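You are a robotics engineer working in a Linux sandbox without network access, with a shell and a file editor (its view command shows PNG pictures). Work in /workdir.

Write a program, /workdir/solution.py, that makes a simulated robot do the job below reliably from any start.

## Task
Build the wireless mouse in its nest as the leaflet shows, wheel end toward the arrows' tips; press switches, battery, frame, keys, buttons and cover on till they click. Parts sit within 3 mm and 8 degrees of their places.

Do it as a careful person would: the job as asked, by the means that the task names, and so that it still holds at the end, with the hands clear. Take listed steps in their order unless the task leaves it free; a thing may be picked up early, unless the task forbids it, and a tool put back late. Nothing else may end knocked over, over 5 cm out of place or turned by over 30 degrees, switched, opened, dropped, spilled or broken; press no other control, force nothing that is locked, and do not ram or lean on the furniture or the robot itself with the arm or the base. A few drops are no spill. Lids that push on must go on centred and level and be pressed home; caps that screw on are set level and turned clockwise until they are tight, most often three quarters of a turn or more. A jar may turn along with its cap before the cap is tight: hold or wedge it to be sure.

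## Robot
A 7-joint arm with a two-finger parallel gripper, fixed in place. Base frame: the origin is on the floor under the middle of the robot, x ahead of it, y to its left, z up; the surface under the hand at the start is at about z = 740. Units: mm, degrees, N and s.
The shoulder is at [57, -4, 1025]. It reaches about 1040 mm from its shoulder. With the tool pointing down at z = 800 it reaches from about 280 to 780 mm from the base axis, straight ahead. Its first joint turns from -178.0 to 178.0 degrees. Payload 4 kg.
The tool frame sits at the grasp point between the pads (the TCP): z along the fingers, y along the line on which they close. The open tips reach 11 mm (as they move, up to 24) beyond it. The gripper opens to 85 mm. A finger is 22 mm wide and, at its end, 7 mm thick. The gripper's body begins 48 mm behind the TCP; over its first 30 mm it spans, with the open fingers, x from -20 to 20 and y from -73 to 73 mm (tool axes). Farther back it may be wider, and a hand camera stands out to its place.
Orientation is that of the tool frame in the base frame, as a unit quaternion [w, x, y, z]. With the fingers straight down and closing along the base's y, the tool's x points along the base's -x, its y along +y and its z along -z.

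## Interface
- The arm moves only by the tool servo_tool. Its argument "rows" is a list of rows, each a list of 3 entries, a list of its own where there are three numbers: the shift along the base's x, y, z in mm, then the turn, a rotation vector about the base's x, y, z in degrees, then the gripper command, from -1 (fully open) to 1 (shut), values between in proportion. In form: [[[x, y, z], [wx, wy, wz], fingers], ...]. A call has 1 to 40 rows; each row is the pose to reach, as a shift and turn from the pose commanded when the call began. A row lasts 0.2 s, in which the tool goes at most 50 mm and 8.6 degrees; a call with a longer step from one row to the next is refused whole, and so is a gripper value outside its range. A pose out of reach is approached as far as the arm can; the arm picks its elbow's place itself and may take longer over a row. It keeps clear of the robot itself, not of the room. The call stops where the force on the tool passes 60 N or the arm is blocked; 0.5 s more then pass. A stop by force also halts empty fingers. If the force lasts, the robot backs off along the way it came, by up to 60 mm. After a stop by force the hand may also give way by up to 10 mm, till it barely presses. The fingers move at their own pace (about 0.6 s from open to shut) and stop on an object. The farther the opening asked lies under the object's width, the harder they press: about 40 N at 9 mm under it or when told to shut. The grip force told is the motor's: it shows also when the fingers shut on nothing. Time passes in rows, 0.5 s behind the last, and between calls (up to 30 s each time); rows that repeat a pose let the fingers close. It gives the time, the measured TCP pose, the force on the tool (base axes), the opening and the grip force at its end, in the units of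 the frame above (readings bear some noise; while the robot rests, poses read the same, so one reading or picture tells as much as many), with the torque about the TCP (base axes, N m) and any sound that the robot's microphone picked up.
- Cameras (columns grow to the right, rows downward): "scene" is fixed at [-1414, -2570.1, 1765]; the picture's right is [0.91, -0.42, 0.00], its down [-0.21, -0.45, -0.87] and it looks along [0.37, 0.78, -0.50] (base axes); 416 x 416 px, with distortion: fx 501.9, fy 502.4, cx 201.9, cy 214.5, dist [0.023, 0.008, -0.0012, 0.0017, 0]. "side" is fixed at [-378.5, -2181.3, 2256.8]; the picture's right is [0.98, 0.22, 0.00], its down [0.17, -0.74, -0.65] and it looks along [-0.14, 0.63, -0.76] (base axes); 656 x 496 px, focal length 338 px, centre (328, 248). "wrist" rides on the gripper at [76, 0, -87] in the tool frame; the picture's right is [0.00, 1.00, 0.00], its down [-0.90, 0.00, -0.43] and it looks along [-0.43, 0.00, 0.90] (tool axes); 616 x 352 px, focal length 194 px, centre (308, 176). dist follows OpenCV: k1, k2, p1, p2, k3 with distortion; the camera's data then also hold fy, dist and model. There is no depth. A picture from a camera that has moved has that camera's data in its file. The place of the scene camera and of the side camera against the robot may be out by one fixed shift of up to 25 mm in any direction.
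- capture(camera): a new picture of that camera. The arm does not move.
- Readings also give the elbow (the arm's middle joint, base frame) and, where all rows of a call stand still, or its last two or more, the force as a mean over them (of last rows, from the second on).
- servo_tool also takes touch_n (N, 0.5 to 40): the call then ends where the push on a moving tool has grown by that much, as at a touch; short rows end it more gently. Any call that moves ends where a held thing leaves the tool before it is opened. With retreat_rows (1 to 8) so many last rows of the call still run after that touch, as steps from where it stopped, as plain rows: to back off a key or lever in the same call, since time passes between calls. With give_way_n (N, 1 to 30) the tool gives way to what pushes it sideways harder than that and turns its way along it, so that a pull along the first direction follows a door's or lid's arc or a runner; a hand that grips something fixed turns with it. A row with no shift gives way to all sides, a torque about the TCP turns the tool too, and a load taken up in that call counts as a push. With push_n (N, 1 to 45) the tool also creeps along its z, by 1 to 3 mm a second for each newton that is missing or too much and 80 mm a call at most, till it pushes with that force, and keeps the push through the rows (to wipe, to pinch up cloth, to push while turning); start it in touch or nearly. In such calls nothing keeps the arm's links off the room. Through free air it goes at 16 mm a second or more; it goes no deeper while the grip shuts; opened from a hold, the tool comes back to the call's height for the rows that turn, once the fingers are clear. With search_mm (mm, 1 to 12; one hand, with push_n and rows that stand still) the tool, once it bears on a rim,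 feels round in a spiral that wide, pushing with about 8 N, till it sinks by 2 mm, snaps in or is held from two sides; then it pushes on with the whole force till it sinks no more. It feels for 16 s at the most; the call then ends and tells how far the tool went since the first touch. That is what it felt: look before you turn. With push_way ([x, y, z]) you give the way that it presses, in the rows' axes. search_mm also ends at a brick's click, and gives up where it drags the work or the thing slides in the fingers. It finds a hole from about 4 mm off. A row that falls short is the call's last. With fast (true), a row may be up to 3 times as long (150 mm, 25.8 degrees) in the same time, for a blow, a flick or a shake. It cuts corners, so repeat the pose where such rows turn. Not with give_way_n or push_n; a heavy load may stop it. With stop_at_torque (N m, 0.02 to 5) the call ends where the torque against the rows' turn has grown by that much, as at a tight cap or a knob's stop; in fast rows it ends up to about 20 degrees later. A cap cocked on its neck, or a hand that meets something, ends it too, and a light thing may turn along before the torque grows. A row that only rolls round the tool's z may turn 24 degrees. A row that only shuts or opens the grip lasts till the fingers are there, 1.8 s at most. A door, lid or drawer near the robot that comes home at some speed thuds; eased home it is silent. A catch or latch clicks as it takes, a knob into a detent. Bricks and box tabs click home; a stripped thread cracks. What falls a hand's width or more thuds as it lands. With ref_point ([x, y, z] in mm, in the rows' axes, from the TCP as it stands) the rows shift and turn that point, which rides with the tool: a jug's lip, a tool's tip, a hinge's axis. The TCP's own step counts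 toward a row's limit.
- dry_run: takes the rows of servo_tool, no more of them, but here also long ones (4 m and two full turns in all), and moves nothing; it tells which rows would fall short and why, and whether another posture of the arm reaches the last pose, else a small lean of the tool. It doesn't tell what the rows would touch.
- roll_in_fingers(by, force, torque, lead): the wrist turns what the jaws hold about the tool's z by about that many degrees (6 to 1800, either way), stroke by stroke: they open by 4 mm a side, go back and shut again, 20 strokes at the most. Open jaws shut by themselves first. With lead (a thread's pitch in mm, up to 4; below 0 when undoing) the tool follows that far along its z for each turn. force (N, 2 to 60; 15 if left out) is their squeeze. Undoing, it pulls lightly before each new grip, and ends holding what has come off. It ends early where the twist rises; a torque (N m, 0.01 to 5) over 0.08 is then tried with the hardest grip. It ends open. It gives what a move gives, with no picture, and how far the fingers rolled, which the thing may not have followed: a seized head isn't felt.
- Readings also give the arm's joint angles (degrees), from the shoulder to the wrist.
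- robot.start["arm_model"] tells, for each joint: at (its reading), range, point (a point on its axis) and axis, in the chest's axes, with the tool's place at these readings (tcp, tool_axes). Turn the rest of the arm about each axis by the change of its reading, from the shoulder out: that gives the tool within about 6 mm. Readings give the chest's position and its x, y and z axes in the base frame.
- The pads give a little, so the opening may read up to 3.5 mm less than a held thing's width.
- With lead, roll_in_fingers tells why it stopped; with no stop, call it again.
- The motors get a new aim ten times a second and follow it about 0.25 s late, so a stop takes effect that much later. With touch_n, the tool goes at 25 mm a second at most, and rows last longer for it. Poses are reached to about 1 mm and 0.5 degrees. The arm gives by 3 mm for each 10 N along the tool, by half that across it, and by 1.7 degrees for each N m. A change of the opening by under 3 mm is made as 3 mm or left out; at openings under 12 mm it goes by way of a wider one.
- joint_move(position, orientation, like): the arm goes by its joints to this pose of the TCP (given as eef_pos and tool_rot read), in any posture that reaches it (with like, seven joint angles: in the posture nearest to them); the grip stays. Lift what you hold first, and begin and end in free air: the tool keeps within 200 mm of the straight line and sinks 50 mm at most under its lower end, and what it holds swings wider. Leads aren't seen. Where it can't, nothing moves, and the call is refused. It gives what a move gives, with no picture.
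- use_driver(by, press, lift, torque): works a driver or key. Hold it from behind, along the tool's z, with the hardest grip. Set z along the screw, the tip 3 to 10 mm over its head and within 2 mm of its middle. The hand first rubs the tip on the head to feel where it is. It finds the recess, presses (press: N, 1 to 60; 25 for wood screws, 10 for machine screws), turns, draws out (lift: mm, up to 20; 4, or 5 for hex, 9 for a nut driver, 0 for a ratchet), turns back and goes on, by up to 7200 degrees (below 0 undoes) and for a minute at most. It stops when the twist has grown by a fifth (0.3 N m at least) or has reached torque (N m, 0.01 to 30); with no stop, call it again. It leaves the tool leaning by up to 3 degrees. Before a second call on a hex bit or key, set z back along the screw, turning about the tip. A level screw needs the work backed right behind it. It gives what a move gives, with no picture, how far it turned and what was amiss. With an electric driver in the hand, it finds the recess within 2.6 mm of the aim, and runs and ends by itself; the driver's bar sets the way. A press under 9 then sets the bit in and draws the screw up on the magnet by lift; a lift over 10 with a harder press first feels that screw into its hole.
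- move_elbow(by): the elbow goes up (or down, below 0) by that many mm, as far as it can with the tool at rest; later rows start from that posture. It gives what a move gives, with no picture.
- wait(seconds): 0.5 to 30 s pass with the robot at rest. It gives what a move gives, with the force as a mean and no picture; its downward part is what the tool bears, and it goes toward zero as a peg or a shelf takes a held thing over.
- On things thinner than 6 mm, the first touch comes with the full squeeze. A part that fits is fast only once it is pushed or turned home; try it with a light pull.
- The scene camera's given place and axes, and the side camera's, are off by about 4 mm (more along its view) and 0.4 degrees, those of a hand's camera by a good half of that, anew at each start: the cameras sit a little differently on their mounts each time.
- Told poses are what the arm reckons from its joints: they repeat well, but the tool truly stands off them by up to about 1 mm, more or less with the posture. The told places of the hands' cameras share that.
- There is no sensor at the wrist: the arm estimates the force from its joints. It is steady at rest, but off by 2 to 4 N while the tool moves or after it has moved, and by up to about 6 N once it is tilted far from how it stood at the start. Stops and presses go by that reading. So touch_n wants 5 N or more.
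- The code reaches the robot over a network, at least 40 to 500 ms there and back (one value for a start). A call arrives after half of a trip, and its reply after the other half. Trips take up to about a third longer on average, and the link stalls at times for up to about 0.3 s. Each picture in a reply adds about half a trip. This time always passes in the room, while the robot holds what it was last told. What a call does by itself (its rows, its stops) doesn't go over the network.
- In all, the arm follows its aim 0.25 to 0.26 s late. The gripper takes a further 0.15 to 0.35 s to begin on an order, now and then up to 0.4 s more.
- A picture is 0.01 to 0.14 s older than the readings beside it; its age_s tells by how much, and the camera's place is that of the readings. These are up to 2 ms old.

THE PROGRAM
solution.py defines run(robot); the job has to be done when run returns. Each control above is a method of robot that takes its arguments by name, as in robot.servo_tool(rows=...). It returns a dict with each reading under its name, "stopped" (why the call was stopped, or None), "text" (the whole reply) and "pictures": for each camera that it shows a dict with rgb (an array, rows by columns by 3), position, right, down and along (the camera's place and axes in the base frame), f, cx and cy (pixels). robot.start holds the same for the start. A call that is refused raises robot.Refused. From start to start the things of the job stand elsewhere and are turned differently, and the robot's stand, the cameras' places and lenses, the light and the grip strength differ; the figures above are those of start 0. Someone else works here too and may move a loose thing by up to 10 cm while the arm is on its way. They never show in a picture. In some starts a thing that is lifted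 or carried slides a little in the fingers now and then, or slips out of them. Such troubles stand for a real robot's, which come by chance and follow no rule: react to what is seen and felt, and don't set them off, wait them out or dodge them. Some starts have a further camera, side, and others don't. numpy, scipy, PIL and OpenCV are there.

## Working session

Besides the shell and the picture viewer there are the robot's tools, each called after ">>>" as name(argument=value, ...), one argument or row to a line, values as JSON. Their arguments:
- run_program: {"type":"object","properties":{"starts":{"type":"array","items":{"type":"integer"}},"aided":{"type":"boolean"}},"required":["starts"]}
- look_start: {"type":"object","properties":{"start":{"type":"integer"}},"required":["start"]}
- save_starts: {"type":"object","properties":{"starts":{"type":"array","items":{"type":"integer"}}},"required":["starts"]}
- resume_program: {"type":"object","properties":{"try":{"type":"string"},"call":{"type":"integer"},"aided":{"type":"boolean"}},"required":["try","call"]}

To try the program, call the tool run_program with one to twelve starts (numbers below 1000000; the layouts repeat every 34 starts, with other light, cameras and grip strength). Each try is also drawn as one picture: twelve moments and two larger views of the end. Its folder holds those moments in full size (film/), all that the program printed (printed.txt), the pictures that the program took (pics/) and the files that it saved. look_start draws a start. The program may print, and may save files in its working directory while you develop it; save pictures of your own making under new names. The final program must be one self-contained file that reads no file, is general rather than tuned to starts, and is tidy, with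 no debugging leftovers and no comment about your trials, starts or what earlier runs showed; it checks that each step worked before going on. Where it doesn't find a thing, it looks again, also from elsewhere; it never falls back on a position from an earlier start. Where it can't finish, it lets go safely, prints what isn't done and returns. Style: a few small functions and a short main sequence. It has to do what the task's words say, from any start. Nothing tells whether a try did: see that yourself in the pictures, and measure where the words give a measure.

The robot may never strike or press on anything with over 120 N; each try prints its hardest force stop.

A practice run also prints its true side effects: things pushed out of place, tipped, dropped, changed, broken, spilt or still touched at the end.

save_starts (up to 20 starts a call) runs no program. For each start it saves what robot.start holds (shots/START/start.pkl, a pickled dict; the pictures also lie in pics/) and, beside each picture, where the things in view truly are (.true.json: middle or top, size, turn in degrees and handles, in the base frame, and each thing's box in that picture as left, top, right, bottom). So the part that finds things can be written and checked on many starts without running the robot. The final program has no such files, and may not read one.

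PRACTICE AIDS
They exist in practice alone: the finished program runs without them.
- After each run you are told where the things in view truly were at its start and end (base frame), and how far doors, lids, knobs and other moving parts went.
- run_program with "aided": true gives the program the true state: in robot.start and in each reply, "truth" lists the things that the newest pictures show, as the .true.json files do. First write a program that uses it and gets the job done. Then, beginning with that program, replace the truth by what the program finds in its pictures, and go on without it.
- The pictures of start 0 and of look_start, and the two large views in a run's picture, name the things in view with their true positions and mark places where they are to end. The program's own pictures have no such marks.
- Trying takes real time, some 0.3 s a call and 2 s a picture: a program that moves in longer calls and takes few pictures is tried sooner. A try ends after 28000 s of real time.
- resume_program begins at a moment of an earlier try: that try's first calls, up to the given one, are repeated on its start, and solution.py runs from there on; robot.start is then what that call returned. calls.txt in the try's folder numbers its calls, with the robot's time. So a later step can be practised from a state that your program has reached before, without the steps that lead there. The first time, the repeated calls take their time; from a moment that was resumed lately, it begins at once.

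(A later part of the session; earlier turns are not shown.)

```bash
cd /workdir && sed -n 520,1060p final.py
```

```text
    @property
    def tool(self):
        return told_pose(self.reading)

    @property
    def gap(self):
        return self.reading["finger_gap"]

    def polar(self, pose):
        out = pose[:2, 3] - self.shoulder[:2]
        heading = bearing([-pose[1, 1], pose[0, 1]])
        lean = rotvec(turn(x=180) @ turn(z=-heading) @ pose)
        return np.array([np.linalg.norm(out), bearing(out), pose[2, 3], wrap(heading - bearing(out)), *lean])

    def unpolar(self, radius, angle, z, twist=0.0, *lean):
        return at(*self.shoulder[:2], 0, angle) @ at(radius, 0, z, twist) @ turn(x=180) @ turn(*lean)

    def reaches(self, pose):
        wrist, out = apply(pose, [0, 0, -self.hand_length]) - self.shoulder, pose[:2, 3] - self.shoulder[:2]
        return wrist[:2] @ out > 250 * np.linalg.norm(out) and 290 < np.linalg.norm(wrist) < self.span - 12

    def path(self, poses, pace=45.0):
        """Even steps from the present aim through these poses, each with its twist."""
        here, steps = self.polar(self.aim), []
        here[3] = self.twist + wrap(here[3] - self.twist)
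        for pose in poses:
            there = self.polar(pose)
            if abs(wrap(there[3] - here[3])) < 15:
                there[3] = here[3] + wrap(there[3] - here[3])
            change = there - here
            length = np.linalg.norm([change[0], np.radians(change[1]) * max(here[0], there[0]), change[2]])
            count = int(max(length / pace, np.hypot(change[1] + change[3], np.linalg.norm(change[4:])) / 7.5)) + 1
            steps += [(self.unpolar(*point), point[3]) for point in np.linspace(here, there, count + 1)[1:]]
            here = there
        return steps

    def take_note(self, reading):
        """Keeps a call's reading; tells why the call stopped, if it did."""
        self.reading = reading
        heard = str(reading.get("heard"))
        self.clicks += heard.count("snap") - heard.count("pop")
        if reading["stopped"]:
            self.aim = self.tool
        if self.part and ("left the tool" in str(reading["stopped"]) or self.gap < 2):
            self.part = self.held = None
            raise Slip("it slipped out of the fingers")
        return reading["stopped"]

    def servo(self, steps, **options):
        """One call along these steps; tells why it stopped, if it did."""
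        rows = [[(pose - self.aim)[:3, 3].tolist(), rotvec(pose @ inv(self.aim)).tolist(), self.fingers] for pose, _ in steps]
        try:
            reading = self.robot.servo_tool(rows=rows, **options)
        except self.robot.Refused as refusal:
            raise Trouble(refusal) from None
        self.aim, self.twist = steps[-1]
        stopped = self.take_note(reading)
        miss = np.r_[(self.tool - self.aim)[:3, 3], rotvec(self.tool @ inv(self.aim))]
        if np.linalg.norm(miss) < 3:
            self.aim = nudged(self.aim, 0.25 * miss)
        return stopped

    def go(self, *poses, pace=45.0):
        """Moves through free air and comes to rest."""
        for way in (poses, poses[-1:]):
            steps = self.path(way, pace)
            for first in range(0, len(steps), 20):
                some = steps[first:first + 20]
                if self.servo(some + some[-1:] * 2):
                    raise Trouble(self.reading["stopped"])
            if np.linalg.norm((self.tool - poses[-1])[:3, 3]) < 3.5:
                return
            self.aim = self.tool
        raise Trouble("the arm fell short")

    def feel(self, pose, force, pace=1.0):
        """Moves slowly toward the pose; tells whether it met something on the way."""
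        pace = max(pace, np.linalg.norm((pose - self.aim)[:3, 3]) / 36)
        steps = self.path([pose], pace)
        return bool(self.servo(steps + steps[-1:] * 2, touch_n=force))

    def land(self, pose):
        """Comes to rest right on the pose: the joints stick, so it may take a few approaches."""
        for _ in range(5):
            self.go(pose, pace=6)
            if apart(self.tool, pose) < 0.35:
                break
            self.go(raised(pose, 4))

    def open(self, gap):
        self.fingers = float(np.clip(1 - gap / 42.5, -1, 1))
        self.servo([(self.aim, self.twist)] * 3)

    def by_joints(self, pose, like):
        """Goes to the pose in the posture nearest to these joint angles; tells whether there was a way."""
        orientation = np.roll(Rotation.from_matrix(pose[:3, :3]).as_quat(), 1).tolist()
        try:
            reading = self.robot.joint_move(position=pose[:3, 3].tolist(), orientation=orientation, like=like)
        except self.robot.Refused:
            return False
        self.aim = told_pose(reading)
        if self.take_note(reading):
            raise Trouble(reading["stopped"])
        return True

    def relax(self):
        """Makes the place where the tool is its aim."""
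        self.aim = self.tool
        if not self.reading["stopped"]:
            self.by_joints(self.tool, self.reading["joint angles"])

    def swing(self, pose):
        """Goes to a pose well over the table by the joints, ending with the elbow up and the wrist unrolled."""
        _, angle, _, twist, _, lean, _ = self.polar(pose)
        for _ in range(3):
            if self.by_joints(pose, [angle, 35, 0, 105, 0, 45 - 1.9 * lean, twist]):
                self.twist = twist
                return
            self.go(raised(self.aim, 45))
        self.go(pose)

    def unwind(self, height):
        """With the fingers upright: rolls a flipped wrist back, high over the table, or raises a sunken elbow."""
        joints, (_, angle, z, twist, _, lean, _) = self.reading["joint angles"], self.polar(self.aim)
        if abs(lean) < 20 and abs(joints[4]) > 100:
            self.go(raised(self.aim, max(0, height - 120 - z)), self.unpolar(430, angle, height, twist))
            self.swing(self.unpolar(430, angle, height))
        elif abs(lean) < 20 and abs(joints[2]) > 45:
            self.take_note(self.robot.move_elbow(by=300))

    def view(self, picture=None):
        """A new view. The camera's told pose is finer than the tool's, but has an offset of its own."""
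        picture = picture or self.robot.capture(camera="wrist")["pictures"]["wrist"]
        tool = told_camera(picture) @ inv(MOUNT)
        self.offsets.append((tool - self.tool)[:3, 3])
        held = apply(self.held, self.part.shape.corners) if self.part else None
        return View(picture, shift(*-np.median(self.offsets, 0)) @ tool, self.mount, self.gap, held)


# ---------------------------------------------------------------- the bench

CELL = 4
CELLS = np.stack(np.meshgrid(np.arange(-100, 1200, CELL), np.arange(-1000, 1100, CELL), indexing="ij"), -1)
BERTH = 35      # how far the hand keeps from tall things wherever it can


def cell(layer, points):
    """A map's values at these points."""
    index = np.clip(np.rint((points[..., :2] - CELLS[0, 0]) / CELL).astype(int), 0, np.array(layer.shape) - 1)
    return layer[index[..., 0], index[..., 1]]


def room(blocked):
    """How far each cell is from a blocked one."""
    return CELL * cv2.distanceTransform((~blocked).astype(np.uint8), cv2.DIST_L2, 5)


def large_patches(cells):
    """Those of the cells that lie in a square of them, turned any way, that is wider than the nest."""
    corners = [apply(at(25, 25, 0, angle), level(rect(0, 0, 30, 30), 0))[:, :2] for angle in range(0, 90, 6)]
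    squares = [covered((51, 51), [square], 0).astype(np.uint8) for square in corners]
    return np.any([cv2.morphologyEx(cells.astype(np.uint8), cv2.MORPH_OPEN, square) for square in squares], 0)


def spot_nest(view, z):
    """The nest's rough pose, from its two orange arrows on a light plate; None if it doesn't show."""
    red, green, blue = np.moveaxis(view.rgb, -1, 0)
    orange = (red > 1.22 * blue) & (red > 1.12 * green) & (red > 90)
    _, _, stats, middles = cv2.connectedComponentsWithStats(orange.astype(np.uint8))
    arrows = view.ground(middles[1:][stats[1:, 4] >= 3], z)
    inside = level(list(itertools.product(np.linspace(-44, 44, 5), np.linspace(-70, 70, 7))), 0)
    beside = level([(x, y) for x in range(-60, 61, 20) for y in range(-88, 89, 22) if abs(x) == 60 or abs(y) == 88], 0)
    best, nest = 0.6, None
    for a, b in itertools.permutations(arrows, 2):
        if abs(np.linalg.norm(b - a) - 82) < 6:
            pose = at(*(a + b) / 2, bearing(b - a)) @ shift(y=-30.7)
            light = view.read(view.thing & (view.rgb.min(2) > 80), apply(pose, inside)).mean()
            merit = light * (1 - view.read(view.thing, apply(pose, beside)).mean())
            if merit > best:
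                best, nest = merit, pose
    return nest


class Bench:
    """What is known of the table: the nest, where parts were seen, what is bare, and what has been fitted."""

    def __init__(self, arm):
        self.arm, self.table = arm, 740.2
        self.bare = np.zeros(CELLS.shape[:2], bool)
        self.ever_bare = self.bare.copy()
        self.sightings = []     # (middle, size and colour) of things on the mat
        self.left = []          # (part, point) where the hand has put one down or lost one
        self.failed = []        # poses of the tool in which it didn't get hold of a part
        self.fitted = []        # the steps that are done
        self.headroom, self.away = np.full(self.bare.shape, np.inf), np.zeros(3)
        self.nest, self.reference, self.edges = np.eye(4), None, None

    def look(self):
        """Takes a picture and brings the map and the sightings up to date."""
        view, points = self.arm.view(), self.points()
        shown = view.read(view.open, points) & (view.slant(points) < 1.25)
        bare = ~view.read(view.thing, points)
        self.bare[shown] = bare[shown]
        self.ever_bare |= shown & bare
        nest = [] if self.edges is None else [np.r_[self.edges, apply(self.nest, NEST.corners - [0, 0, 10])]]
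        view.loose = view.thing & ~covered(view.thing.shape, map(view.project, nest), 1)
        view.things = [(middle, signs) for middle, signs in view.blobs(self.table + 6) if kinds(signs)]
        crowded = cv2.dilate((view.thing | ~view.open).astype(np.uint8), np.ones((9, 9))) > 0
        self.sightings = [(middle, signs) for middle, signs in self.sightings if view.read(crowded, middle)
                          and all(np.linalg.norm(middle - new) > 15 for new, _ in view.things)] + view.things
        return view

    def points(self):
        return np.dstack([CELLS, np.full(self.bare.shape, self.table)])

    def find_nest(self, first):
        """Finds the nest in the picture of the start, or else from high over the table."""
        arm, nest = self.arm, None
        if first:
            nest = spot_nest(arm.view(arm.robot.start["pictures"]["wrist"]), self.table + 10)
        else:
            arm.go(raised(arm.aim, max(0, self.table + 150 - arm.aim[2, 3])))
        arm.swing(arm.unpolar(430, 0, self.table + 300))
        for radius, angle in itertools.product((520, 600), (0, 45, -45, 22, -22)):
            if nest is None:
                arm.go(arm.unpolar(radius, angle, self.table + 300))
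                nest = spot_nest(arm.view(), self.table + 10)
        if nest is None:
            raise Trouble("the nest wasn't found")
        self.nest = nest

    def survey(self, turned=0):
        """Looks the table over in three arcs, and learns where tall things stand."""
        arm = self.arm
        radius, angle = arm.polar(self.nest)[:2]
        arcs = ((360, 12, (-51, -17, 17, 51)), (490, 12, (50, 25, 0, -25, -50)),
                (np.clip(radius + 50, 580, 660), 22, (-42, -21, 0, 21, 42)))
        for reach, lean, angles in arcs:
            for side in angles:
                self.look_from(arm.unpolar(reach, angle + side + turned, self.table + 210, 0, 0, lean, 0))
        self.find_leaflets()

    def find_leaflets(self):
        """Takes large patches of the map that were never seen bare for leaflets; finds which way the nest's own one leans."""
        behind = apply(inv(self.nest), self.points())[..., 1] > -100
        self.headroom = room(large_patches(binary_fill_holes(~self.ever_bare & behind)))
        left, right = cell(self.headroom, apply(self.nest, [(-120, 60, 0), (120, 60, 0)]))
        self.away = apply(turn(z=np.clip(bearing([240, right - left]), -15, 15)), self.nest[:3, 1])

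    def calibrate(self):
        """Finds how the camera sits on the tool, and the nest's exact pose, from views all round the nest."""
        arm, views = self.arm, []
        for heading, back, height in ((0, 50, 55), (90, 25, 80), (90, 70, 48), (180, 50, 55), (260, 25, 80), (260, 55, 48)):
            self.travel(self.nest @ turn(z=heading) @ hand(-back, 0, height, 0))
            views.append(arm.view())

        def scene(nest, values):
            mount = MOUNT @ shift(*values[6:9]) @ turn(*values[9:])
            return [(view, view.tool @ mount, shape, pose, ()) for view in views
                    for shape, pose in ((NEST, nudged(nest, values)), (view.fingers, view.tool))]

        guesses = [self.nest] + [nest for view in views if (nest := spot_nest(view, self.table + 10)) is not None]
        spread, reaches = [20, 20, 0.3, 0.01, 0.01, 20, 5, 5, 8, 1, 1, 1], (12, 9, 7, 5, 3, 2, 1.5, 1.25, 1.25)
        fits = [(nest, *align(functools.partial(scene, nest), spread, reaches)) for nest in guesses]
        nest, values, score = max(fits, key=lambda found: found[2])
        if score < 0.5:
            raise Trouble("the camera couldn't be calibrated on the nest")
        arm.mount, self.nest = MOUNT @ shift(*values[6:9]) @ turn(*values[9:]), nudged(nest, values)
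        self.table = self.nest[2, 3] - 10

    def clearances(self, pose, gap=None):
        """How far the hand's balls and the held part are from the leaflets, which lean away by 1 in 2, in this pose."""
        arm = self.arm
        balls, radii = hand_balls(arm.gap if gap is None else gap)
        if arm.part:
            balls, radii = np.r_[balls, [apply(arm.held, arm.part.middle)]], np.r_[radii, arm.part.size.max() / 2]
        balls = apply(pose, balls)
        return cell(self.headroom, balls - 0.5 * (balls[:, 2:] - self.table - 14) * self.away) - 1.12 * radii

    def tightness(self, pose, gap=None):
        """How much the hand, in this pose, lacks of its berth."""
        return np.linalg.norm(np.maximum(BERTH - self.clearances(pose, gap), 0))

    def allows(self, pose, gap=85, margin=6):
        """Whether the hand, open so wide, can come down to this pose."""
        return all(self.arm.reaches(p) and self.clearances(p, gap).min() > margin for p in (pose, raised(pose, 40)))

    def way_out(self, pose, height):
        """From this pose up to the height, then in small steps to where the hand has its berth."""
        poses = [raised(pose, max(0, height - pose[2, 3]))]
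        while self.tightness(poses[-1]) and len(poses) < 15:
            steps = [shift(*apply(turn(z=angle), [8, 0, 2])) @ poses[-1] for angle in range(0, 360, 20)]
            poses.append(min(filter(self.arm.reaches, steps), key=self.tightness, default=poses[-1]))
        return poses

    def way_round(self, start, end):
        """Poses that lead from the start to the end, drawn back from the leaflet as far as need be."""
        arm = self.arm
        margin = min(BERTH, *self.clearances(start), *self.clearances(end)) * 0.75
        for back in (0, 40, 80, 140, 220):
            drawn = [shift(*-back * self.away) @ pose for pose in (start, end)]
            poses = [start, *filter(arm.reaches, drawn if back else []), end]
            if all(self.clearances(pose).min() > max(margin, 0) for pose, _ in arm.path(poses, 20)):
                return poses
        raise Trouble("there is no clear way")

    def travel(self, goal):
        """Moves to the goal over the things on the table, and slowly where it is near the leaflet."""
        arm = self.arm
        below = tip_depth(arm.gap) + (12 if arm.part else 0)
        height = max(self.table + 48 + below, min(arm.aim[2, 3], goal[2, 3]))
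        if self.tightness(arm.aim):
            arm.go(*self.way_out(arm.aim, height), pace=10)
        arm.unwind(self.table + 250)
        end, *way_in = self.way_out(goal, height)[::-1]
        way = self.way_round(raised(arm.aim, max(0, height - arm.aim[2, 3])), end)
        arm.go(*way, *([] if way_in else [goal]), pace=32 if arm.part else 45)
        if way_in:
            arm.go(*way_in, goal, pace=10)

    def look_from(self, pose):
        self.travel(pose)
        return self.look()

    def wide_look_from(self, pose):
        """A view with the fingers out of the way; they open only where there is room for it."""
        if self.arm.gap < 80:
            if self.tightness(self.arm.aim, 85):
                self.travel(pose)
            self.arm.open(85)
        return self.look_from(pose)

    def overview(self):
        """Two views of the whole nest, always from the same places."""
        return [self.wide_look_from(self.nest @ hand(-44, y, 56, 0)) for y in (-55, 20)]

    def remember(self, views):
        """Keeps what the nest looks like now, and where the edges of the things in it run."""
        self.reference, self.edges = views, np.vstack([apply(pose, shape.points) for shape, pose in self.bodies()])

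    def spare_clicks(self):
        """How many clicks more have been heard than the fitted parts account for."""
        return self.arm.clicks - sum(step.press is not None for step in self.fitted)

    def on_nest(self, points):
        return (abs(apply(inv(self.nest), points))[..., :2] < [50, 76]).all(-1)

    def bodies(self, nest=None):
        """The shapes and poses of the nest and of what is fitted in it."""
        nest = self.nest if nest is None else nest
        return [(NEST, nest)] + [(step.part.shape, nest @ step.place) for step in self.fitted]


def kinds(signs):
    return [part for part in PARTS if part.resembles(signs)]


# ---------------------------------------------------------------- finding loose parts

PATIENCE = 3    # after so many failed grasps at one part, another of its kind is preferred
GREEN = 0.62    # the greenness that tells the board from a bare rest and from another product's board


def overlook(bench, point, slant=0):
    """A close view from above a point of the table, or from one side with this slant."""
    outward = bearing(point - bench.arm.shoulder)
    leans, twists = (0, 12, -12, 25, -25, 38, 50), (0, 30, -30, 60, -60)
    for margin, lean, twist, side in itertools.product((20, 8), leans, twists, SIDES):
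        tool = hand(0, 0, 0, outward + twist, lean)
        eye = at(*point[:2], bench.table + 160, outward + twist) @ shift(-160 * np.tan(np.radians(lean - 8)), 160 * side * slant)
        tool = shift(*(eye - tool @ MOUNT)[:3, 3]) @ tool
        tool = raised(tool, max(0, bench.table + 62 - tool[2, 3]))
        if bench.allows(tool, margin=margin):
            return bench.wide_look_from(tool)
    raise Trouble("it can't be looked at")


def silhouette(view, part, pose, margin):
    return covered(view.thing.shape, [view.project(apply(pose, part.shape.corners))], margin)


def greenness(view, pose):
    """The share of the board's bare corners that, in this pose, don't show the colour of a light thing."""
    bare = [(s * x, y) for s in SIDES for x in (14, 16.5, 19) for y in (-25, -17, -14, 7, 12, 17, 22)]
    return 1 - view.read(BOARD.tints(view) & (view.colour[..., 1] > 0.9), apply(pose, level(bare, 1.6))).mean()


def shows_colour(view, part, pose):
    """Whether a brightly coloured part's own colour, or the wheel's dark tread, shows where it would be in this pose."""
    v, u = np.nonzero(silhouette(view, part, pose, 0) & view.open)
    if part is WHEEL:
        return np.sum(view.colour[v, u, 1] < 0.7) > 0.2 * len(u)
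    return part.signs[0, 3, 1] < 1 or len(u) > 9 and part.resembles(view.signs(u, v, pose[2, 3] + 6))


def stands_alone(view, part, pose):
    """Whether the part, in this pose, makes up most of a blob, or is on its stand."""
    outline = silhouette(view, part, pose, 0) & view.open
    _, labels = cv2.connectedComponents((view.thing & view.open).astype(np.uint8))
    blob = np.isin(labels, labels[outline & view.thing])
    return part.on_stand or (outline & blob).sum() > 0.45 * (outline | blob).sum()


def rock(part, pose, views, weight):
    """The best fit from tilts all about this pose."""
    for _ in range(3):
        guesses = [pose @ shift(*part.middle) @ turn(x, y) @ shift(*-part.middle) for x in (-4, 0, 4) for y in (-7, 0, 7)]
        fits = [fit(part.shape, guess, views, ANYHOW) for guess in guesses]
        pose, score = max(fits, key=lambda found: found[1] * weight(found[0]))
    return pose, score


def search_tilted(bench, part, views, middle, weight=lambda pose: 1):
    """Seeks a part that lies tilted on other things, about this middle; a large one again about the best pose so far."""
    tilts = np.minimum(20, 900 / part.size[1::-1]) * [(x, y) for x in range(-2, 3) for y in range(-2, 3) if not x * y]
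    rests = [part.resting(turn(*tilt) @ rest) for rest in part.rests[:1 if part.size.max() > 100 else None] for tilt in tilts]
    for _ in range(3):
        feet = np.unique(np.maximum(middle[2] - np.arange(0, 8 + part.size[2], 2.5), bench.table))
        points = np.vstack([around(np.r_[middle[:2], z], min(9, 2 + part.size.max() / 4)) for z in feet])
        pose, score = search(part, rests, views, points, ANYHOW, weight)
        if part.large:
            pose, score = rock(part, pose, views, weight)
        if score > 0.42 or not part.large:
            break
        middle = apply(pose, part.middle) + [0, 0, 5]
    return pose, score


def examine(bench, part, point, lost=False):
    """Looks closely for the part about a point of the table; gives its pose and the view, or None.

    It is sought at the blobs that resemble it, then at the point and, if it was lost there, wherever something new lies.
    A second view is taken if the first leaves a doubt, or if the part may have fallen over.
    """
    views, point = [view := overlook(bench, point)], np.r_[point[:2], bench.table]
    blobs = [middle for middle, signs in view.things if part.resembles(signs) and np.linalg.norm(middle - point) < 50 + 60 * lost]
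    blobs.sort(key=lambda middle: np.linalg.norm(middle - point))
    places = [("blob", around(np.r_[middle[:2], bench.table], 14)) for middle in blobs] or [("point", around(point, 14))]
    if lost:
        points = around(point, 90)
        new = cell(bench.ever_bare, points) & view.read(view.loose & part.tints(view), points + [0, 0, 3])
        places.append(("new", points[new]))
    disturbed = part.rests[1:] and any(kind is part and np.linalg.norm(point - left) < 110 for kind, left in bench.left)
    for reason, points in places:
        if not len(points):
            continue
        pose, score = search(part, part.rests[:1], [view], points)
        if score < 0.42 or disturbed or not shows_colour(view, part, pose):
            views = views if views[1:] else [view, overlook(bench, point, 0.55)]
            rests = [rest for rest in part.rests if disturbed or upright(rest) or not part.large]
            pose, score = search(part, rests, views, points)
        if reason == "new" and part.large and score < 0.4 and len(points) > 150:
            leaning = search_tilted(bench, part, views, np.median(points, 0) + [0, 0, 8])
            pose, score = leaning if leaning[1] > max(score + 0.08, 0.36) else (pose, score)
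        if part is BOARD and score < 0.5 and max(greenness(each, pose) for each in views) < GREEN:
            continue
        twin = {LEFT: RIGHT, RIGHT: LEFT}.get(part)
        rival = search(twin, twin.rests[:1], views, points)[1] - 0.1 * (not upright(pose)) if twin else 0
        least = max(rival, 0.31 if reason == "blob" or part.large else 0.38)
        coloured = any(shows_colour(each, part, pose) for each in views)
        alone = any(stands_alone(each, part, pose) for each in views)
        if score > least and coloured and (alone or reason != "point") and not bench.on_nest(pose[:3, 3]):
            view.others = view.thing & ~silhouette(view, part, pose, 3)
            return right_way_round(bench, part, pose, view) if part.spot else pose, view
    return None


def seek_board(bench, point):
    """Seeks the board by its edges all about a point, since off its rest it hardly stands out from the mat."""
    with contextlib.suppress(Trouble):
        view, points = overlook(bench, point), around(np.r_[point[:2], bench.table], 95)[::2]
        points = points[view.read(cv2.dilate((view.loose & view.open).astype(np.uint8), np.ones((25, 25))), points) > 0]
        if not len(points):
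            return None
        pose, score = search(BOARD, BOARD.rests[1:], [view], points, weight=lambda pose: greenness(view, pose) ** 3)
        if score < 0.25 or greenness(view, pose) < GREEN:
            return None
        middle = apply(pose, BOARD.middle)
        views = [view := overlook(bench, middle), overlook(bench, middle, 0.55)]
        pose, score = search(BOARD, BOARD.rests, views, around(np.r_[middle[:2], bench.table], 12))
        if score < 0.45:
            pose, score = search_tilted(bench, BOARD, views, middle + [0, 0, 8], lambda pose: greenness(view, pose) ** 3)
        if score > 0.36 and greenness(view, pose) > GREEN and not bench.on_nest(pose[:3, 3]):
            view.others = view.thing & ~silhouette(view, BOARD, pose, 3)
            return pose, view
    return None


def changes(bench, view, before):
    """A mask of the largest patch in which the nest looks other than before."""
    pixels = np.indices(view.size).T.reshape(-1, 2)
    points = view.ground(pixels, bench.nest[2, 3] + 4).reshape(*view.thing.shape, 3)
    old, near = before.read(before.colour, points), np.ones((3, 3))
    change = np.maximum(view.colour - 1.08 * cv2.dilate(old, near), 0.92 * cv2.erode(old, near) - view.colour).max(2)
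    dazzled = np.minimum(view.rgb, before.read(before.rgb, points)).min(2) > 205
    changed = cv2.morphologyEx(((change > 0.06) & ~dazzled & view.open).astype(np.uint8), cv2.MORPH_OPEN, np.ones((3, 3)))
    _, labels = cv2.connectedComponents(cv2.dilate(changed, np.ones((7, 7))))
    return (changed > 0) & (labels == np.bincount(labels[(changed > 0) & bench.on_nest(points)], minlength=1).argmax())


def examine_nest(bench, part):
    """Looks for the part where the nest has changed since the last step; gives its pose and a view, or None."""
    views = bench.overview()
    masks = [changes(bench, view, before) for view, before in zip(views, bench.reference)]
    if min(mask.sum() for mask in masks) < 50:
        return None
    rays = np.array([[view.ground(np.argwhere(mask)[:, ::-1], bench.nest[2, 3] + z).mean(0) for z in range(-7, 50)]
                     for view, mask in zip(views, masks)])
    middle = rays[:, np.linalg.norm(rays[0] - rays[1], axis=1).argmin()].mean(0)
    for view, mask in zip(views, masks):
        view.open &= cv2.dilate(mask.astype(np.uint8), np.ones((int(part.size.max() / 2) + 3,) * 2)) > 0
        view.others = np.zeros_like(mask)

    def overlap(pose):
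        outlines = np.array([silhouette(view, part, pose, 0) & view.open for view in views])
        return (outlines & masks).sum() / (outlines | masks).sum()

    pose, score = search_tilted(bench, part, views, middle, overlap)
    return (pose, views[0]) if score > 0.3 and overlap(pose) > 0.22 else None


def finds(bench, part, near):
    """Looks for a loose part where it was left, then from the nest outward; surveys the table again if need be."""
    if near is not None:
        yield examine(bench, part, near, lost=True)
        if part is BOARD:
            yield from (seek_board(bench, near + off) for off in level([(0, 0), *disc(0, 0, 120, 6)], 0))
    for turned in (6, -6, None):
        tried = []
        while points := [middle for middle, signs in bench.sightings if part.resembles(signs)
                         and all(np.linalg.norm(middle - old) > 20 for old in tried)]:
            tried.append(min(points, key=lambda point: np.linalg.norm(point - bench.nest[:3, 3])))
            yield examine(bench, part, tried[-1])
        if turned is not None:
            bench.survey(turned)
    for point in [point for kind, point in bench.left if kind is part][::-1]:
        yield examine(bench, part, point, lost=True)


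def locate(bench, part, near):
```

```bash
cd /workdir && sed -n 1060,1531p final.py
```

```text
def locate(bench, part, near):
    """A loose part's pose and a view of it; one that the hand has failed at again and again comes last."""
    doubtful = []
    for pose, view in filter(None, finds(bench, part, near)):
        if sum(apart(pose, tool) < 15 + part.size.max() / 2 for tool in bench.failed) < PATIENCE:
            return pose, view
        doubtful.append((pose, view))
    if not doubtful:
        raise Missing(f"no {part.name} is to be seen")
    del bench.failed[:-2]
    return doubtful[-1]


def whiteness(view, part, pose):
    """How much the middle of the part's top stands out white."""
    points = np.array([[(x, s * part.spot[0], part.size[2] + 0.2) for s in (-1, 0, 1)] for x in np.linspace(-1, 1, 5)])
    if (view.camera - pose)[:3, 3] @ pose[:3, 2] < part.size[2] + 10:
        return 0.0
    pale = cv2.remap(view.colour.min(2), view.project(apply(pose, points)).astype(np.float32), None, cv2.INTER_LINEAR)
    return np.mean(pale[:, 1] - pale[:, ::2].max(1))


def right_way_round(bench, part, pose, view):
    """Finds the face of a box that has the white spot, from the sides too; if none shows it, it is underneath."""
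    ways = [pose @ shift(*part.middle) @ turn(*angles) @ shift(*-part.middle) for angles in [(), *part.spot[1]]]
    white = np.array([whiteness(view, part, way) for way in ways])
    for k in np.argsort(-white):
        tools = [hand(*apply(pose, part.middle)[:2], bench.table + 55, bearing(ways[k][:3, 2]) + off) for off in (0, 40, -40)]
        tool = next((tool for tool in tools if bench.allows(tool, margin=20)), None)
        if white.max() < 0.15 and abs(ways[k][2, 2]) < 0.5 and tool is not None:
            view = bench.look_from(tool)
            white[k] = whiteness(view, part, fit(part.shape, ways[k], [view], ON_TABLE)[0])
    return ways[np.argmax(white + [0.15 * (way[2, 2] < -0.5) for way in ways])]


# ---------------------------------------------------------------- taking parts and putting them down

TIPPED, ROLLED = 68, 80     # the greatest leans at which the hand puts a small and a large part down


class Grasp:
    """A hold on a part that lies in this pose: the fingers come to it askew and rolled by some degrees, open by some play."""

    def __init__(self, part, pose, hold, skew, roll, play):
        self.part, self.pose, self.hold, self.skew, self.roll, self.play = part, pose, hold, skew, roll, play
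        self.gap = min(85, hold[1] + play + min(24, part.size.max()) * np.sin(np.radians(abs(skew))))
        self.risk = abs(skew) * (1 + hold[1] / 10) + roll ** 2 * hold[1] / 25 - play

    def tool(self, pose):
        tips = nudged(pose @ self.hold[0], [0, 0, 0, 0, 0, self.skew])
        rise = (self.gap / 2 + 4) * np.sin(np.radians(abs(self.roll)))
        return nudged(tips, [0, 0, rise, *self.roll * np.cross(tips[:3, 1], [0, 0, 1])]) @ shift(z=-tip_depth(self.hold[1]))

    def crowding(self, bench, view):
        """How many points of the fingers would come down on other things, and of the mouse would be in their way."""
        tool, tip = self.tool(self.pose), tip_depth(self.gap)
        soles = apply(tool, [(x, s * (self.gap / 2 + out), tip - back) for x in (-11, -5, 0, 5, 11)
                             for s in SIDES for out, back in ((1, 0), (4, 0), (8, 0), (8, 8), (14, 11))])
        low = soles[:, 2] < bench.table + 12
        soles[:, 2] = bench.table + 3
        x, y, z = apply(inv(tool), bench.edges).T
        swept = (abs(x) < 11) & (abs(y) > self.hold[1] / 2) & (abs(y) < self.gap / 2 + np.where(z < tip - 8, 15, 7.5))
        return view.read(view.others, soles)[low].sum() + 10 * np.sum(swept & (z < tip_depth(self.hold[1]))) ** 0.5

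    def snags(self, bench, view):
        """The crowding, and more if this grasp has failed before."""
        tool = self.tool(self.pose)
        failures = sum(np.linalg.norm((tool - old)[:3] * [12, 12, 12, 1]) < 4 for old in bench.failed)
        return self.crowding(bench, view) + 8 * failures

    def effort(self, bench, view):
        tool = self.tool(self.pose)
        _, _, _, twist, _, lean, _ = bench.arm.polar(tool)
        return self.risk + 5 * self.snags(bench, view) + abs(lean) / 3 + abs(twist) / 30 + bench.tightness(tool, self.gap) / 4


def easiest(bench, view, part, pose, holds, skews=(0,), rolls=(0,)):
    """The easiest way to take a part by one of these holds, or None if the arm can take none."""
    grasps = [Grasp(part, pose, *way) for way in itertools.product(holds, skews, rolls, (12, 8, 5))]
    best, least = None, np.inf
    for grasp in sorted(grasps, key=lambda grasp: grasp.risk):
        if grasp.risk < least and bench.allows(grasp.tool(pose), min(85, grasp.gap + 8)):
            if (effort := grasp.effort(bench, view)) < least:
                best, least = grasp, effort
    return best


def take(bench, grasp, above):
    """Looks at the part once more from just over it, then grips and lifts it."""
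    if not grasp:
        raise Trouble("it is out of reach")
    arm, part, pose, width = bench.arm, grasp.part, grasp.pose, grasp.hold[1]
    bench.failed.append(grasp.tool(pose))
    arm.open(grasp.gap)
    view = bench.look_from(raised(grasp.tool(pose), 26))
    seen, score = fit(part.shape, pose, [view], ON_TABLE)
    if score < 0.35 or apart(seen, pose) > 3:
        raise Trouble("it has been moved")
    pose, _ = fit(part.shape, pose, [above, view], [3, 3, 0.5, 0.01, 0.01, 8], reaches=(2, 1.5, 1.25))
    goal = grasp.tool(pose)
    arm.feel(goal, 7, pace=3)
    if arm.tool[2, 3] - goal[2, 3] > 1.6:
        raise Trouble("the fingers met something")
    if width > 20:
        arm.open(width - 6)
    if arm.gap > width - 4:
        arm.open(0)
    miss = (inv(arm.tool) @ goal)[:3, 3]
    if not width - 4 < arm.gap < width + 2.5 + abs(grasp.skew) * width / 400:
        raise Trouble("the fingers missed it")
    bench.failed.pop()
    bench.sightings = [(middle, signs) for middle, signs in bench.sightings if np.linalg.norm((middle - pose[:3, 3])[:2]) > 16]
    arm.part, arm.held = part, shift(miss[0], 0, miss[2] + tip_depth(width)) @ inv(grasp.hold[0])
    arm.go(raised(goal, 22), pace=8)


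def look_at_held(bench):
    """A view, with the held part's pose in the fingers brought up to date; it must not have slid far."""
    arm, view = bench.arm, bench.look()
    pose = view.tool @ arm.held
    spread = [2, 0.3, 1 if arm.part in (LEFT, RIGHT) else 0.1, 0.3, 0.3, 2]
    seen, score = fit(arm.part.shape, pose, [view], spread, axes=view.tool)
    tilted, other = max((fit(arm.part.shape, view.tool @ shift(z=21) @ turn(y=12 * s) @ shift(z=-20) @ arm.held, [view],
                             [3, 0.3, 3, 0.3, 8, 2], axes=view.tool) for s in SIDES), key=lambda found: found[1])
    new = inv(view.tool) @ seen
    if score < 0.3 or apart(seen, pose) > 2.2 or (other > score + 0.2 and np.linalg.norm(rotvec(inv(seen) @ tilted)) > 7):
        raise Trouble("it has slid in the fingers")
    arm.held = new
    return view


def let_go(arm, gap):
    arm.part = arm.held = None
    arm.open(gap)


def free_spot(bench, lean):
    """The tool's pose for putting the held part down with this lean, where the table is bare under the whole hand,
    and the point at which the part will come to rest.
    """
    arm, part, space = bench.arm, bench.arm.part, room(~bench.bare)
    spots = bench.points()[::4, ::4][(space > part.size.max() / 2 + 26)[::4, ::4] & (bench.headroom > 130)[::4, ::4]]
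    spots = spots[abs(np.linalg.norm(spots[:, :2] - arm.shoulder[:2], axis=1) - 505) < 165]
    spots = spots[np.argsort(np.linalg.norm(spots - (arm.aim + bench.nest)[:3, 3] / 2, axis=1))]
    middles, radii = hand_balls(min(85, arm.gap + 40))
    for twists in ((0, 25, -25), (55, -55, 85, -85)):
        for spot, twist in itertools.product(spots, twists):
            heading = bearing(spot - arm.shoulder) + twist
            tool = hand(0, 0, 0, heading, lean)
            corners = apply(tool @ arm.held, part.shape.corners)
            fall = apply(turn(z=heading), [-0.3 * np.ptp(corners[:, 2]) * (lean > TIPPED), 0, 0])
            tool = shift(*spot - fall - np.r_[corners.mean(0)[:2], corners[:, 2].min()]) @ tool
            balls = apply(tool, middles)
            if (bench.allows(tool) and bench.allows(raised(tool, 65)) and (lean <= TIPPED or bench.allows(tool @ shift(z=-45)))
                    and np.all((cell(space, balls) > radii) | (balls[:, 2] - radii > bench.table + 22))):
                return tool, spot
    raise Trouble("there is no free spot to put it")


def set_down(bench, lean):
    """Puts the held part on a free spot, with the fingers leaning that much, and notes where it is."""
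    arm, (tool, spot) = bench.arm, free_spot(bench, lean)
    radius, angle = arm.polar(tool)[:2]
    upright_over, leaning_over = arm.unpolar(min(radius - 30, 640), angle, bench.table + 130), raised(tool, 105)
    if lean > 25:
        bench.travel(upright_over)
        arm.swing(leaning_over)
    bench.travel(raised(tool, 25))
    if not arm.feel(raised(tool, 4), 5, pace=4):
        arm.feel(raised(tool, -4), 5)
    bench.left.append((arm.part, spot))
    let_go(arm, arm.gap + 12)
    arm.go(arm.aim @ shift(z=-45) if lean > TIPPED else raised(arm.aim, 15), pace=8)
    if lean > 25:
        arm.go(raised(arm.aim, (leaning_over - arm.aim)[2, 3]))
        arm.swing(upright_over)


# ---------------------------------------------------------------- standing parts up, and fetching them into reach

def turned_holds(part, holds):
    """These holds, on every side of the part that looks the same."""
    return [(turn(z=angle) @ tips, width) for tips, width in holds for angle in part.turns]


def tipping_holds(part, pose, table):
    """Holds with the pads' corners by which a lying part is tipped over, so that its top comes up."""
    lean = -12 if part is KEY else 0
    corners = apply(pose, part.shape.corners)
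    for axis, side in itertools.product((0, 1), SIDES):
        way = side * np.cross(pose[:3, axis], [0, 0, 1])
        if abs(pose[2, axis]) < 0.2 and way @ pose[:3, 2] > -0.1 and (np.ptp(corners @ way) < 30 or part.large):
            face = corners[(part.shape.corners - part.middle)[:, axis] > part.size[axis] / 2 - 0.45].mean(0)
            face -= pose[:3, axis] * part.size[axis] / 2
            for cover in np.arange(4, 0, -0.25):
                corner = np.r_[(face - cover * way)[:2], max(face[2] - cover, table + 0.7 - 21.4 * np.sin(np.radians(lean)))]
                tips = hand(*corner, bearing(way), lean) @ shift(x=10.7)
                if apply(hand(0, 0, 0, 0, TIPPED) @ shift(x=10.7) @ inv(tips), corners)[:, 2].min() < -1.8:
                    break
            yield inv(pose) @ tips, part.size[axis]


def rolling_holds(part, pose, table):
    """Holds by its sides by which a large part that is upside down is rolled over its lower end."""
    heading = bearing(np.copysign(1, pose[2, 1]) * pose[:3, 1])
    tips, width = next(hold for hold in (*part.beneath, part.hold, *part.others) if abs(hold[0][0, 1]) > 0.9 and hold[1] > 20)
    for lean, along in itertools.product((-30, -24), (5, -3, 13)):
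        yield inv(pose) @ at(*(pose @ tips)[:2, 3], table + 1.5, heading) @ hand(along, 0, 0, 0, lean) @ shift(x=-10.7), width


def moving_holds(part, pose, steepest):
    """Holds for moving a part as it lies, with the fingers leaning more and more."""
    if pose[2, 2] > 0.85:
        holds = turned_holds(part, [*part.others, part.hold])[::max(1, len(part.turns) // 4)]
    elif pose[2, 2] < -0.85 and part.beneath:
        holds = part.beneath
    else:
        middle, heights = apply(pose, part.middle), apply(pose, part.shape.corners)[:, 2]
        axes = min((pose @ turn(z=angle) for angle in part.turns), key=lambda turned: abs(turned[2, 0]))
        shallow = heights.max() - (3.8 if part.spot else 7.5)
        depths = {max(heights.min() + 0.8, middle[2] - 5), middle[2] - 1.5, max(middle[2] - 1.5, shallow)}
        holds = [(inv(pose) @ hand(*middle[:2], z, bearing(axes[:3, axis]) + 90), part.size[axis]) for z in sorted(depths)
                 for axis in range(3) if abs(axes[2, axis]) < max(0.4, abs(axes[2, :3]).min() + 0.1) and part.size[axis] < 70]
    for (tips, width), flip, lean in itertools.product(holds, (0, 180), range(-30, steepest + 1, 10)):
        corner = np.copysign(10.7, lean)
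        for along in (-corner * max(1 - abs(lean) / 40, -0.15) + off for off in ([0] if lean else [0, 7, -7])):
            yield tips @ turn(z=flip) @ shift(x=along) @ turn(y=lean) @ shift(x=corner), width


def pick_up(bench, part, hold, near=None):
    """Finds a part, stands it up or fetches it if need be, and takes it by this hold."""
    arm = bench.arm
    for _ in range(5):
        pose, view = locate(bench, part, near)
        roll = pose[2, 2] < -0.7 and part.large
        righting_holds = rolling_holds if roll else tipping_holds
        holds = turned_holds(part, [hold]) if upright(pose) else righting_holds(part, pose, bench.table)
        grasp = direct = easiest(bench, view, part, pose, holds)
        if not direct or direct.snags(bench, view):
            fetch = easiest(bench, view, part, pose, moving_holds(part, pose, 60), range(-24, 25, 6), (-5, -3, 0, 3, 5))
            if fetch and (not direct or fetch.snags(bench, view) < direct.snags(bench, view)):
                grasp = fetch
        if not grasp:
            bench.failed.extend(PATIENCE * [pose])
        take(bench, grasp, view)
        if grasp is direct and upright(pose):
            arm.held = arm.held @ grasp.hold[0] @ inv(hold[0])
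            return look_at_held(bench)
        rise = np.degrees(np.arccos(np.clip(pose[2, 2], -1, 1))) if grasp is direct else 0
        set_down(bench, min(ROLLED if roll else TIPPED, arm.polar(grasp.tool(pose))[5] + rise))
        near = bench.left[-1][1]
    raise Trouble("it couldn't be brought into a position to take it")


# ---------------------------------------------------------------- fitting parts

class Step:
    """A part's place in the mouse.

    entry: how high over its place it may meet its guides; lodged: how high over it it is surely in them.
    press: where the shut finger tips press it home.
    """

    def __init__(self, part, place, entry, lodged, press=None, hold=None, play=4.0):
        self.part, self.place, self.entry, self.lodged = part, shift(*place), entry, lodged
        self.press, self.hold, self.play = press, hold or part.hold, play


STEPS = [
    Step(BOTTOM, (0, 0, 0), 10, 2.5, play=10),
    Step(LENS, (0, -3.5, 2.4), 3, 1.2),
    Step(BOARD, (0, 15.55, 7.8), 10.5, 2),
    Step(SWITCH, (-0.3, 10.9, 9.4), 3, 3.3, hand(4.5, 0, 6.5, 0), grip(3, 0, 3, 0, 12.6), play=3),
    *(Step(SWITCH, (s * 16.45, 32.8, 9.4), 3, 4.2, hand(s * 6.5, 0, 6.5, 0), play=3) for s in SIDES),
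    Step(WHEEL, (0, 33.5, 16.3), 14, 1.4),
    *(Step(WEIGHT, (x, -36.6, 2.4), 5, 2.5) for x in (-14, 0, 14)),
    Step(BATTERY, (0, -21.7, 2.4), 5, 2.8, hand(0, 2, 12.2, 90)),
    Step(FRAME, (0, 0, 7.7), 23, 2.8, hand(0, 5, 15, 90), play=10),
    *(Step(KEY, (0, y, 19.9), 4, 2.2, hand(0, -5, 15.1, 90)) for y in (13.3, 2)),
    Step(LEFT, (-17.05, 23.8, 19.5), 10, 6, hand(-2, 8, 10.3, 0)),
    Step(RIGHT, (17.05, 23.8, 19.5), 10, 6, hand(2, 8, 10.3, 0)),
    Step(COVER, (0, -30.9, 19.5), 5, 3.5, hand(0, 5, 16.3, 0), play=10),
]


def mouse_pose(bench, *views):
    """The pose of the nest with all that is fitted in it, as these views show it."""
    arm = bench.arm
    held = [(arm.part.shape, views[0].tool @ arm.held)] if arm.part else []

    def scene(values):
        bodies = bench.bodies(nudged(bench.nest, values))
        return [(view, view.camera, *body, bodies + held) for view in views for body in bodies if body[0] is not BOTTOM.shape]

    values, score = align(scene, [0.5, 0.5, 0.01, 0.01, 0.01, 0.4], (2.5, 2, 1.5, 1.25))
    return nudged(bench.nest, values)


def insert(bench, step):
    """Sets the held part into its guides, feeling for them if it lands on a rim."""
    arm = bench.arm
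    for _ in range(2):
        bench.travel(raised(bench.nest @ step.place @ inv(arm.held), max(step.entry, 10) + 14))
        seat = mouse_pose(bench, look_at_held(bench)) @ step.place
        goal = seat @ inv(arm.held)
        if step.part is COVER:
            arm.go(*(seat @ shift(0, -2.5, z) @ inv(arm.held) for z in (20, step.entry + 1.5)), pace=8)
        arm.land(raised(goal, step.entry + 1.5))
        arm.feel(raised(goal, -4), 6)
        if (arm.tool - goal)[2, 3] > step.lodged:
            arm.servo([(arm.aim, arm.twist)] * 2, push_n=8, search_mm=3)
            arm.relax()
        if bench.spare_clicks() > 0 or (arm.tool - goal)[2, 3] <= step.lodged:
            let_go(arm, step.hold[1] + step.play)
            return arm.go(raised(arm.aim, 24), pace=6)
        arm.go(raised(arm.aim, step.entry + 4), pace=6)
    raise Trouble("it won't go into its place")


def press(arm, tips):
    """Presses with the shut fingers, up to three times, till there is a click."""
    tool, clicks = tips @ shift(z=-tip_depth(0)), arm.clicks
    arm.open(0)
    for force in (32, 32, 38):
        arm.go(raised(tool, max(25, (arm.aim - tool)[2, 3])), raised(tool, 7))
        arm.feel(raised(tool, -6), 6)
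        arm.feel(raised(arm.aim, -30), force)
        height = (arm.tool - tool)[2, 3]
        arm.go(raised(tool, 25), pace=8)
        if arm.clicks > clicks:
            return
    if abs(height) > 0.7:
        raise Trouble("it doesn't click")


def check_seated(bench, step):
    """Makes sure that the part lies in its place, and presses it home if it has to click; gives the last views."""
    views = bench.overview()
    if bench.spare_clicks() > 0:
        return views
    seat = mouse_pose(bench, *views) @ step.place
    pose, score = fit(step.part.shape, seat, views, [3, 3, 2, 0.01, 0.01, 8], bench.bodies())
    if score < 0.25 or apart(pose, seat) > 3 or abs(rotvec(inv(seat) @ pose)[2]) > 8:
        raise Trouble("it isn't in its place")
    if step.press is None:
        return views
    press(bench.arm, seat @ step.press)
    return bench.overview()


def press_again(bench):
    """If a catch has come undone: presses the fitted parts that the frame doesn't cover, till it has clicked again."""
    parts = [step.part for step in bench.fitted]
    first = min(parts.index(FRAME) + 1, len(parts) - 1) if FRAME in parts else 0
    for step in reversed(bench.fitted[first:]):
        if step.press is not None and bench.spare_clicks() < 0:
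            tips = bench.nest @ step.place @ step.press
            bench.travel(raised(tips, 50))
            with contextlib.suppress(Trouble):
                press(bench.arm, tips)


def withdraw(bench):
    """Opens the hand, and takes it up and out of a steep lean."""
    arm = bench.arm
    let_go(arm, min(85, arm.gap + 8))
    arm.go(raised(arm.aim, 25), pace=8)
    radius, angle, _, *turns = arm.polar(arm.aim)
    if turns[2] > 40:
        bench.travel(arm.unpolar(min(radius, 590), angle, bench.table + 130, *turns))
        arm.swing(arm.unpolar(min(radius, 590) - 30, angle, bench.table + 130))


def lies_in_place(bench, step, pose, view):
    """Whether a part that was found in the nest lies in its own place, the right way round."""
    part, off = step.part, inv(bench.nest @ step.place) @ pose
    askew = min(np.linalg.norm(rotvec(off @ turn(z=angle))) for angle in part.turns)
    face_up = not part.spot or whiteness(view, part, pose) > 0.15
    return np.linalg.norm(off[:2, 3]) < 2.5 and off[2, 3] < step.lodged + 1 and askew < 16 and face_up


def put_back(bench):
    """Puts the held part on the table; gives the point where it lies."""
    arm = bench.arm
    arm.go(raised(arm.aim, 20), pace=8)
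    set_down(bench, np.clip(arm.polar(arm.aim)[5], -30, TIPPED))
    return bench.left[-1][1]


def recover(bench, step, may_stay):
    """After a mishap: gets the part onto the table, and gives the point about which it should be.

    If it may stay, and lies in its place, it is left there and no point is given.
    """
    arm, part = bench.arm, step.part
    if not arm.part:
        bench.left.append((part, np.r_[arm.tool[:2, 3], bench.table]))
        withdraw(bench)
        if bench.spare_clicks() > 0:
            return None
        if not (found := examine_nest(bench, part)):
            return bench.left[-1][1]
        pose, view = found
        if may_stay and lies_in_place(bench, step, pose, view):
            return None
        take(bench, easiest(bench, view, part, pose, moving_holds(part, pose, 30), range(-45, 46, 15)), view)
    return put_back(bench)


def install(bench, step):
    """Takes a part and fits it, over again if something goes wrong."""
    bench.failed = []
    for attempt in range(20):
        try:
            near = recover(bench, step, may_stay=attempt % 2) if attempt else None
            if near is not None or not attempt:
                press_again(bench)
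                pick_up(bench, step.part, step.hold, near)
                insert(bench, step)
            views = check_seated(bench, step)
            bench.fitted.append(step)
            return bench.remember(views)
        except Trouble as trouble:
            reason = trouble
    raise Missing(f"the {step.part.name} couldn't be fitted: {reason}")


def prepare(bench):
    """Finds the nest and the parts, and calibrates the hand camera."""
    for turned in (0, 6, -6):
        try:
            bench.find_nest(first=not turned)
            bench.survey(turned)
            bench.calibrate()
            return bench.remember(bench.overview())
        except Trouble as trouble:
            reason = trouble
    raise Missing(reason)


def park(bench):
    """Puts down what the hand still holds, and takes it well clear of everything."""
    arm = bench.arm
    with contextlib.suppress(Trouble):
        if arm.part:
            put_back(bench)
    with contextlib.suppress(Trouble):
        withdraw(bench)
        arm.go(raised(arm.aim, 30))
        bench.travel(arm.unpolar(430, arm.polar(arm.aim)[1], bench.table + 250))


def report(bench):
    if len(bench.fitted) < len(STEPS):
        print("Not fitted:", ", ".join(step.part.name for step in STEPS[len(bench.fitted):]))
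    elif bench.spare_clicks() < 0:
        print("All parts are in, but one of them hasn't clicked home.")
    else:
        print("The mouse is built.")


def run(robot):
    bench = Bench(Arm(robot))
    try:
        prepare(bench)
        for step in STEPS:
            install(bench, step)
    except Exception as reason:
        print(f"Stopped: {reason}.")
    park(bench)
    report(bench)
```

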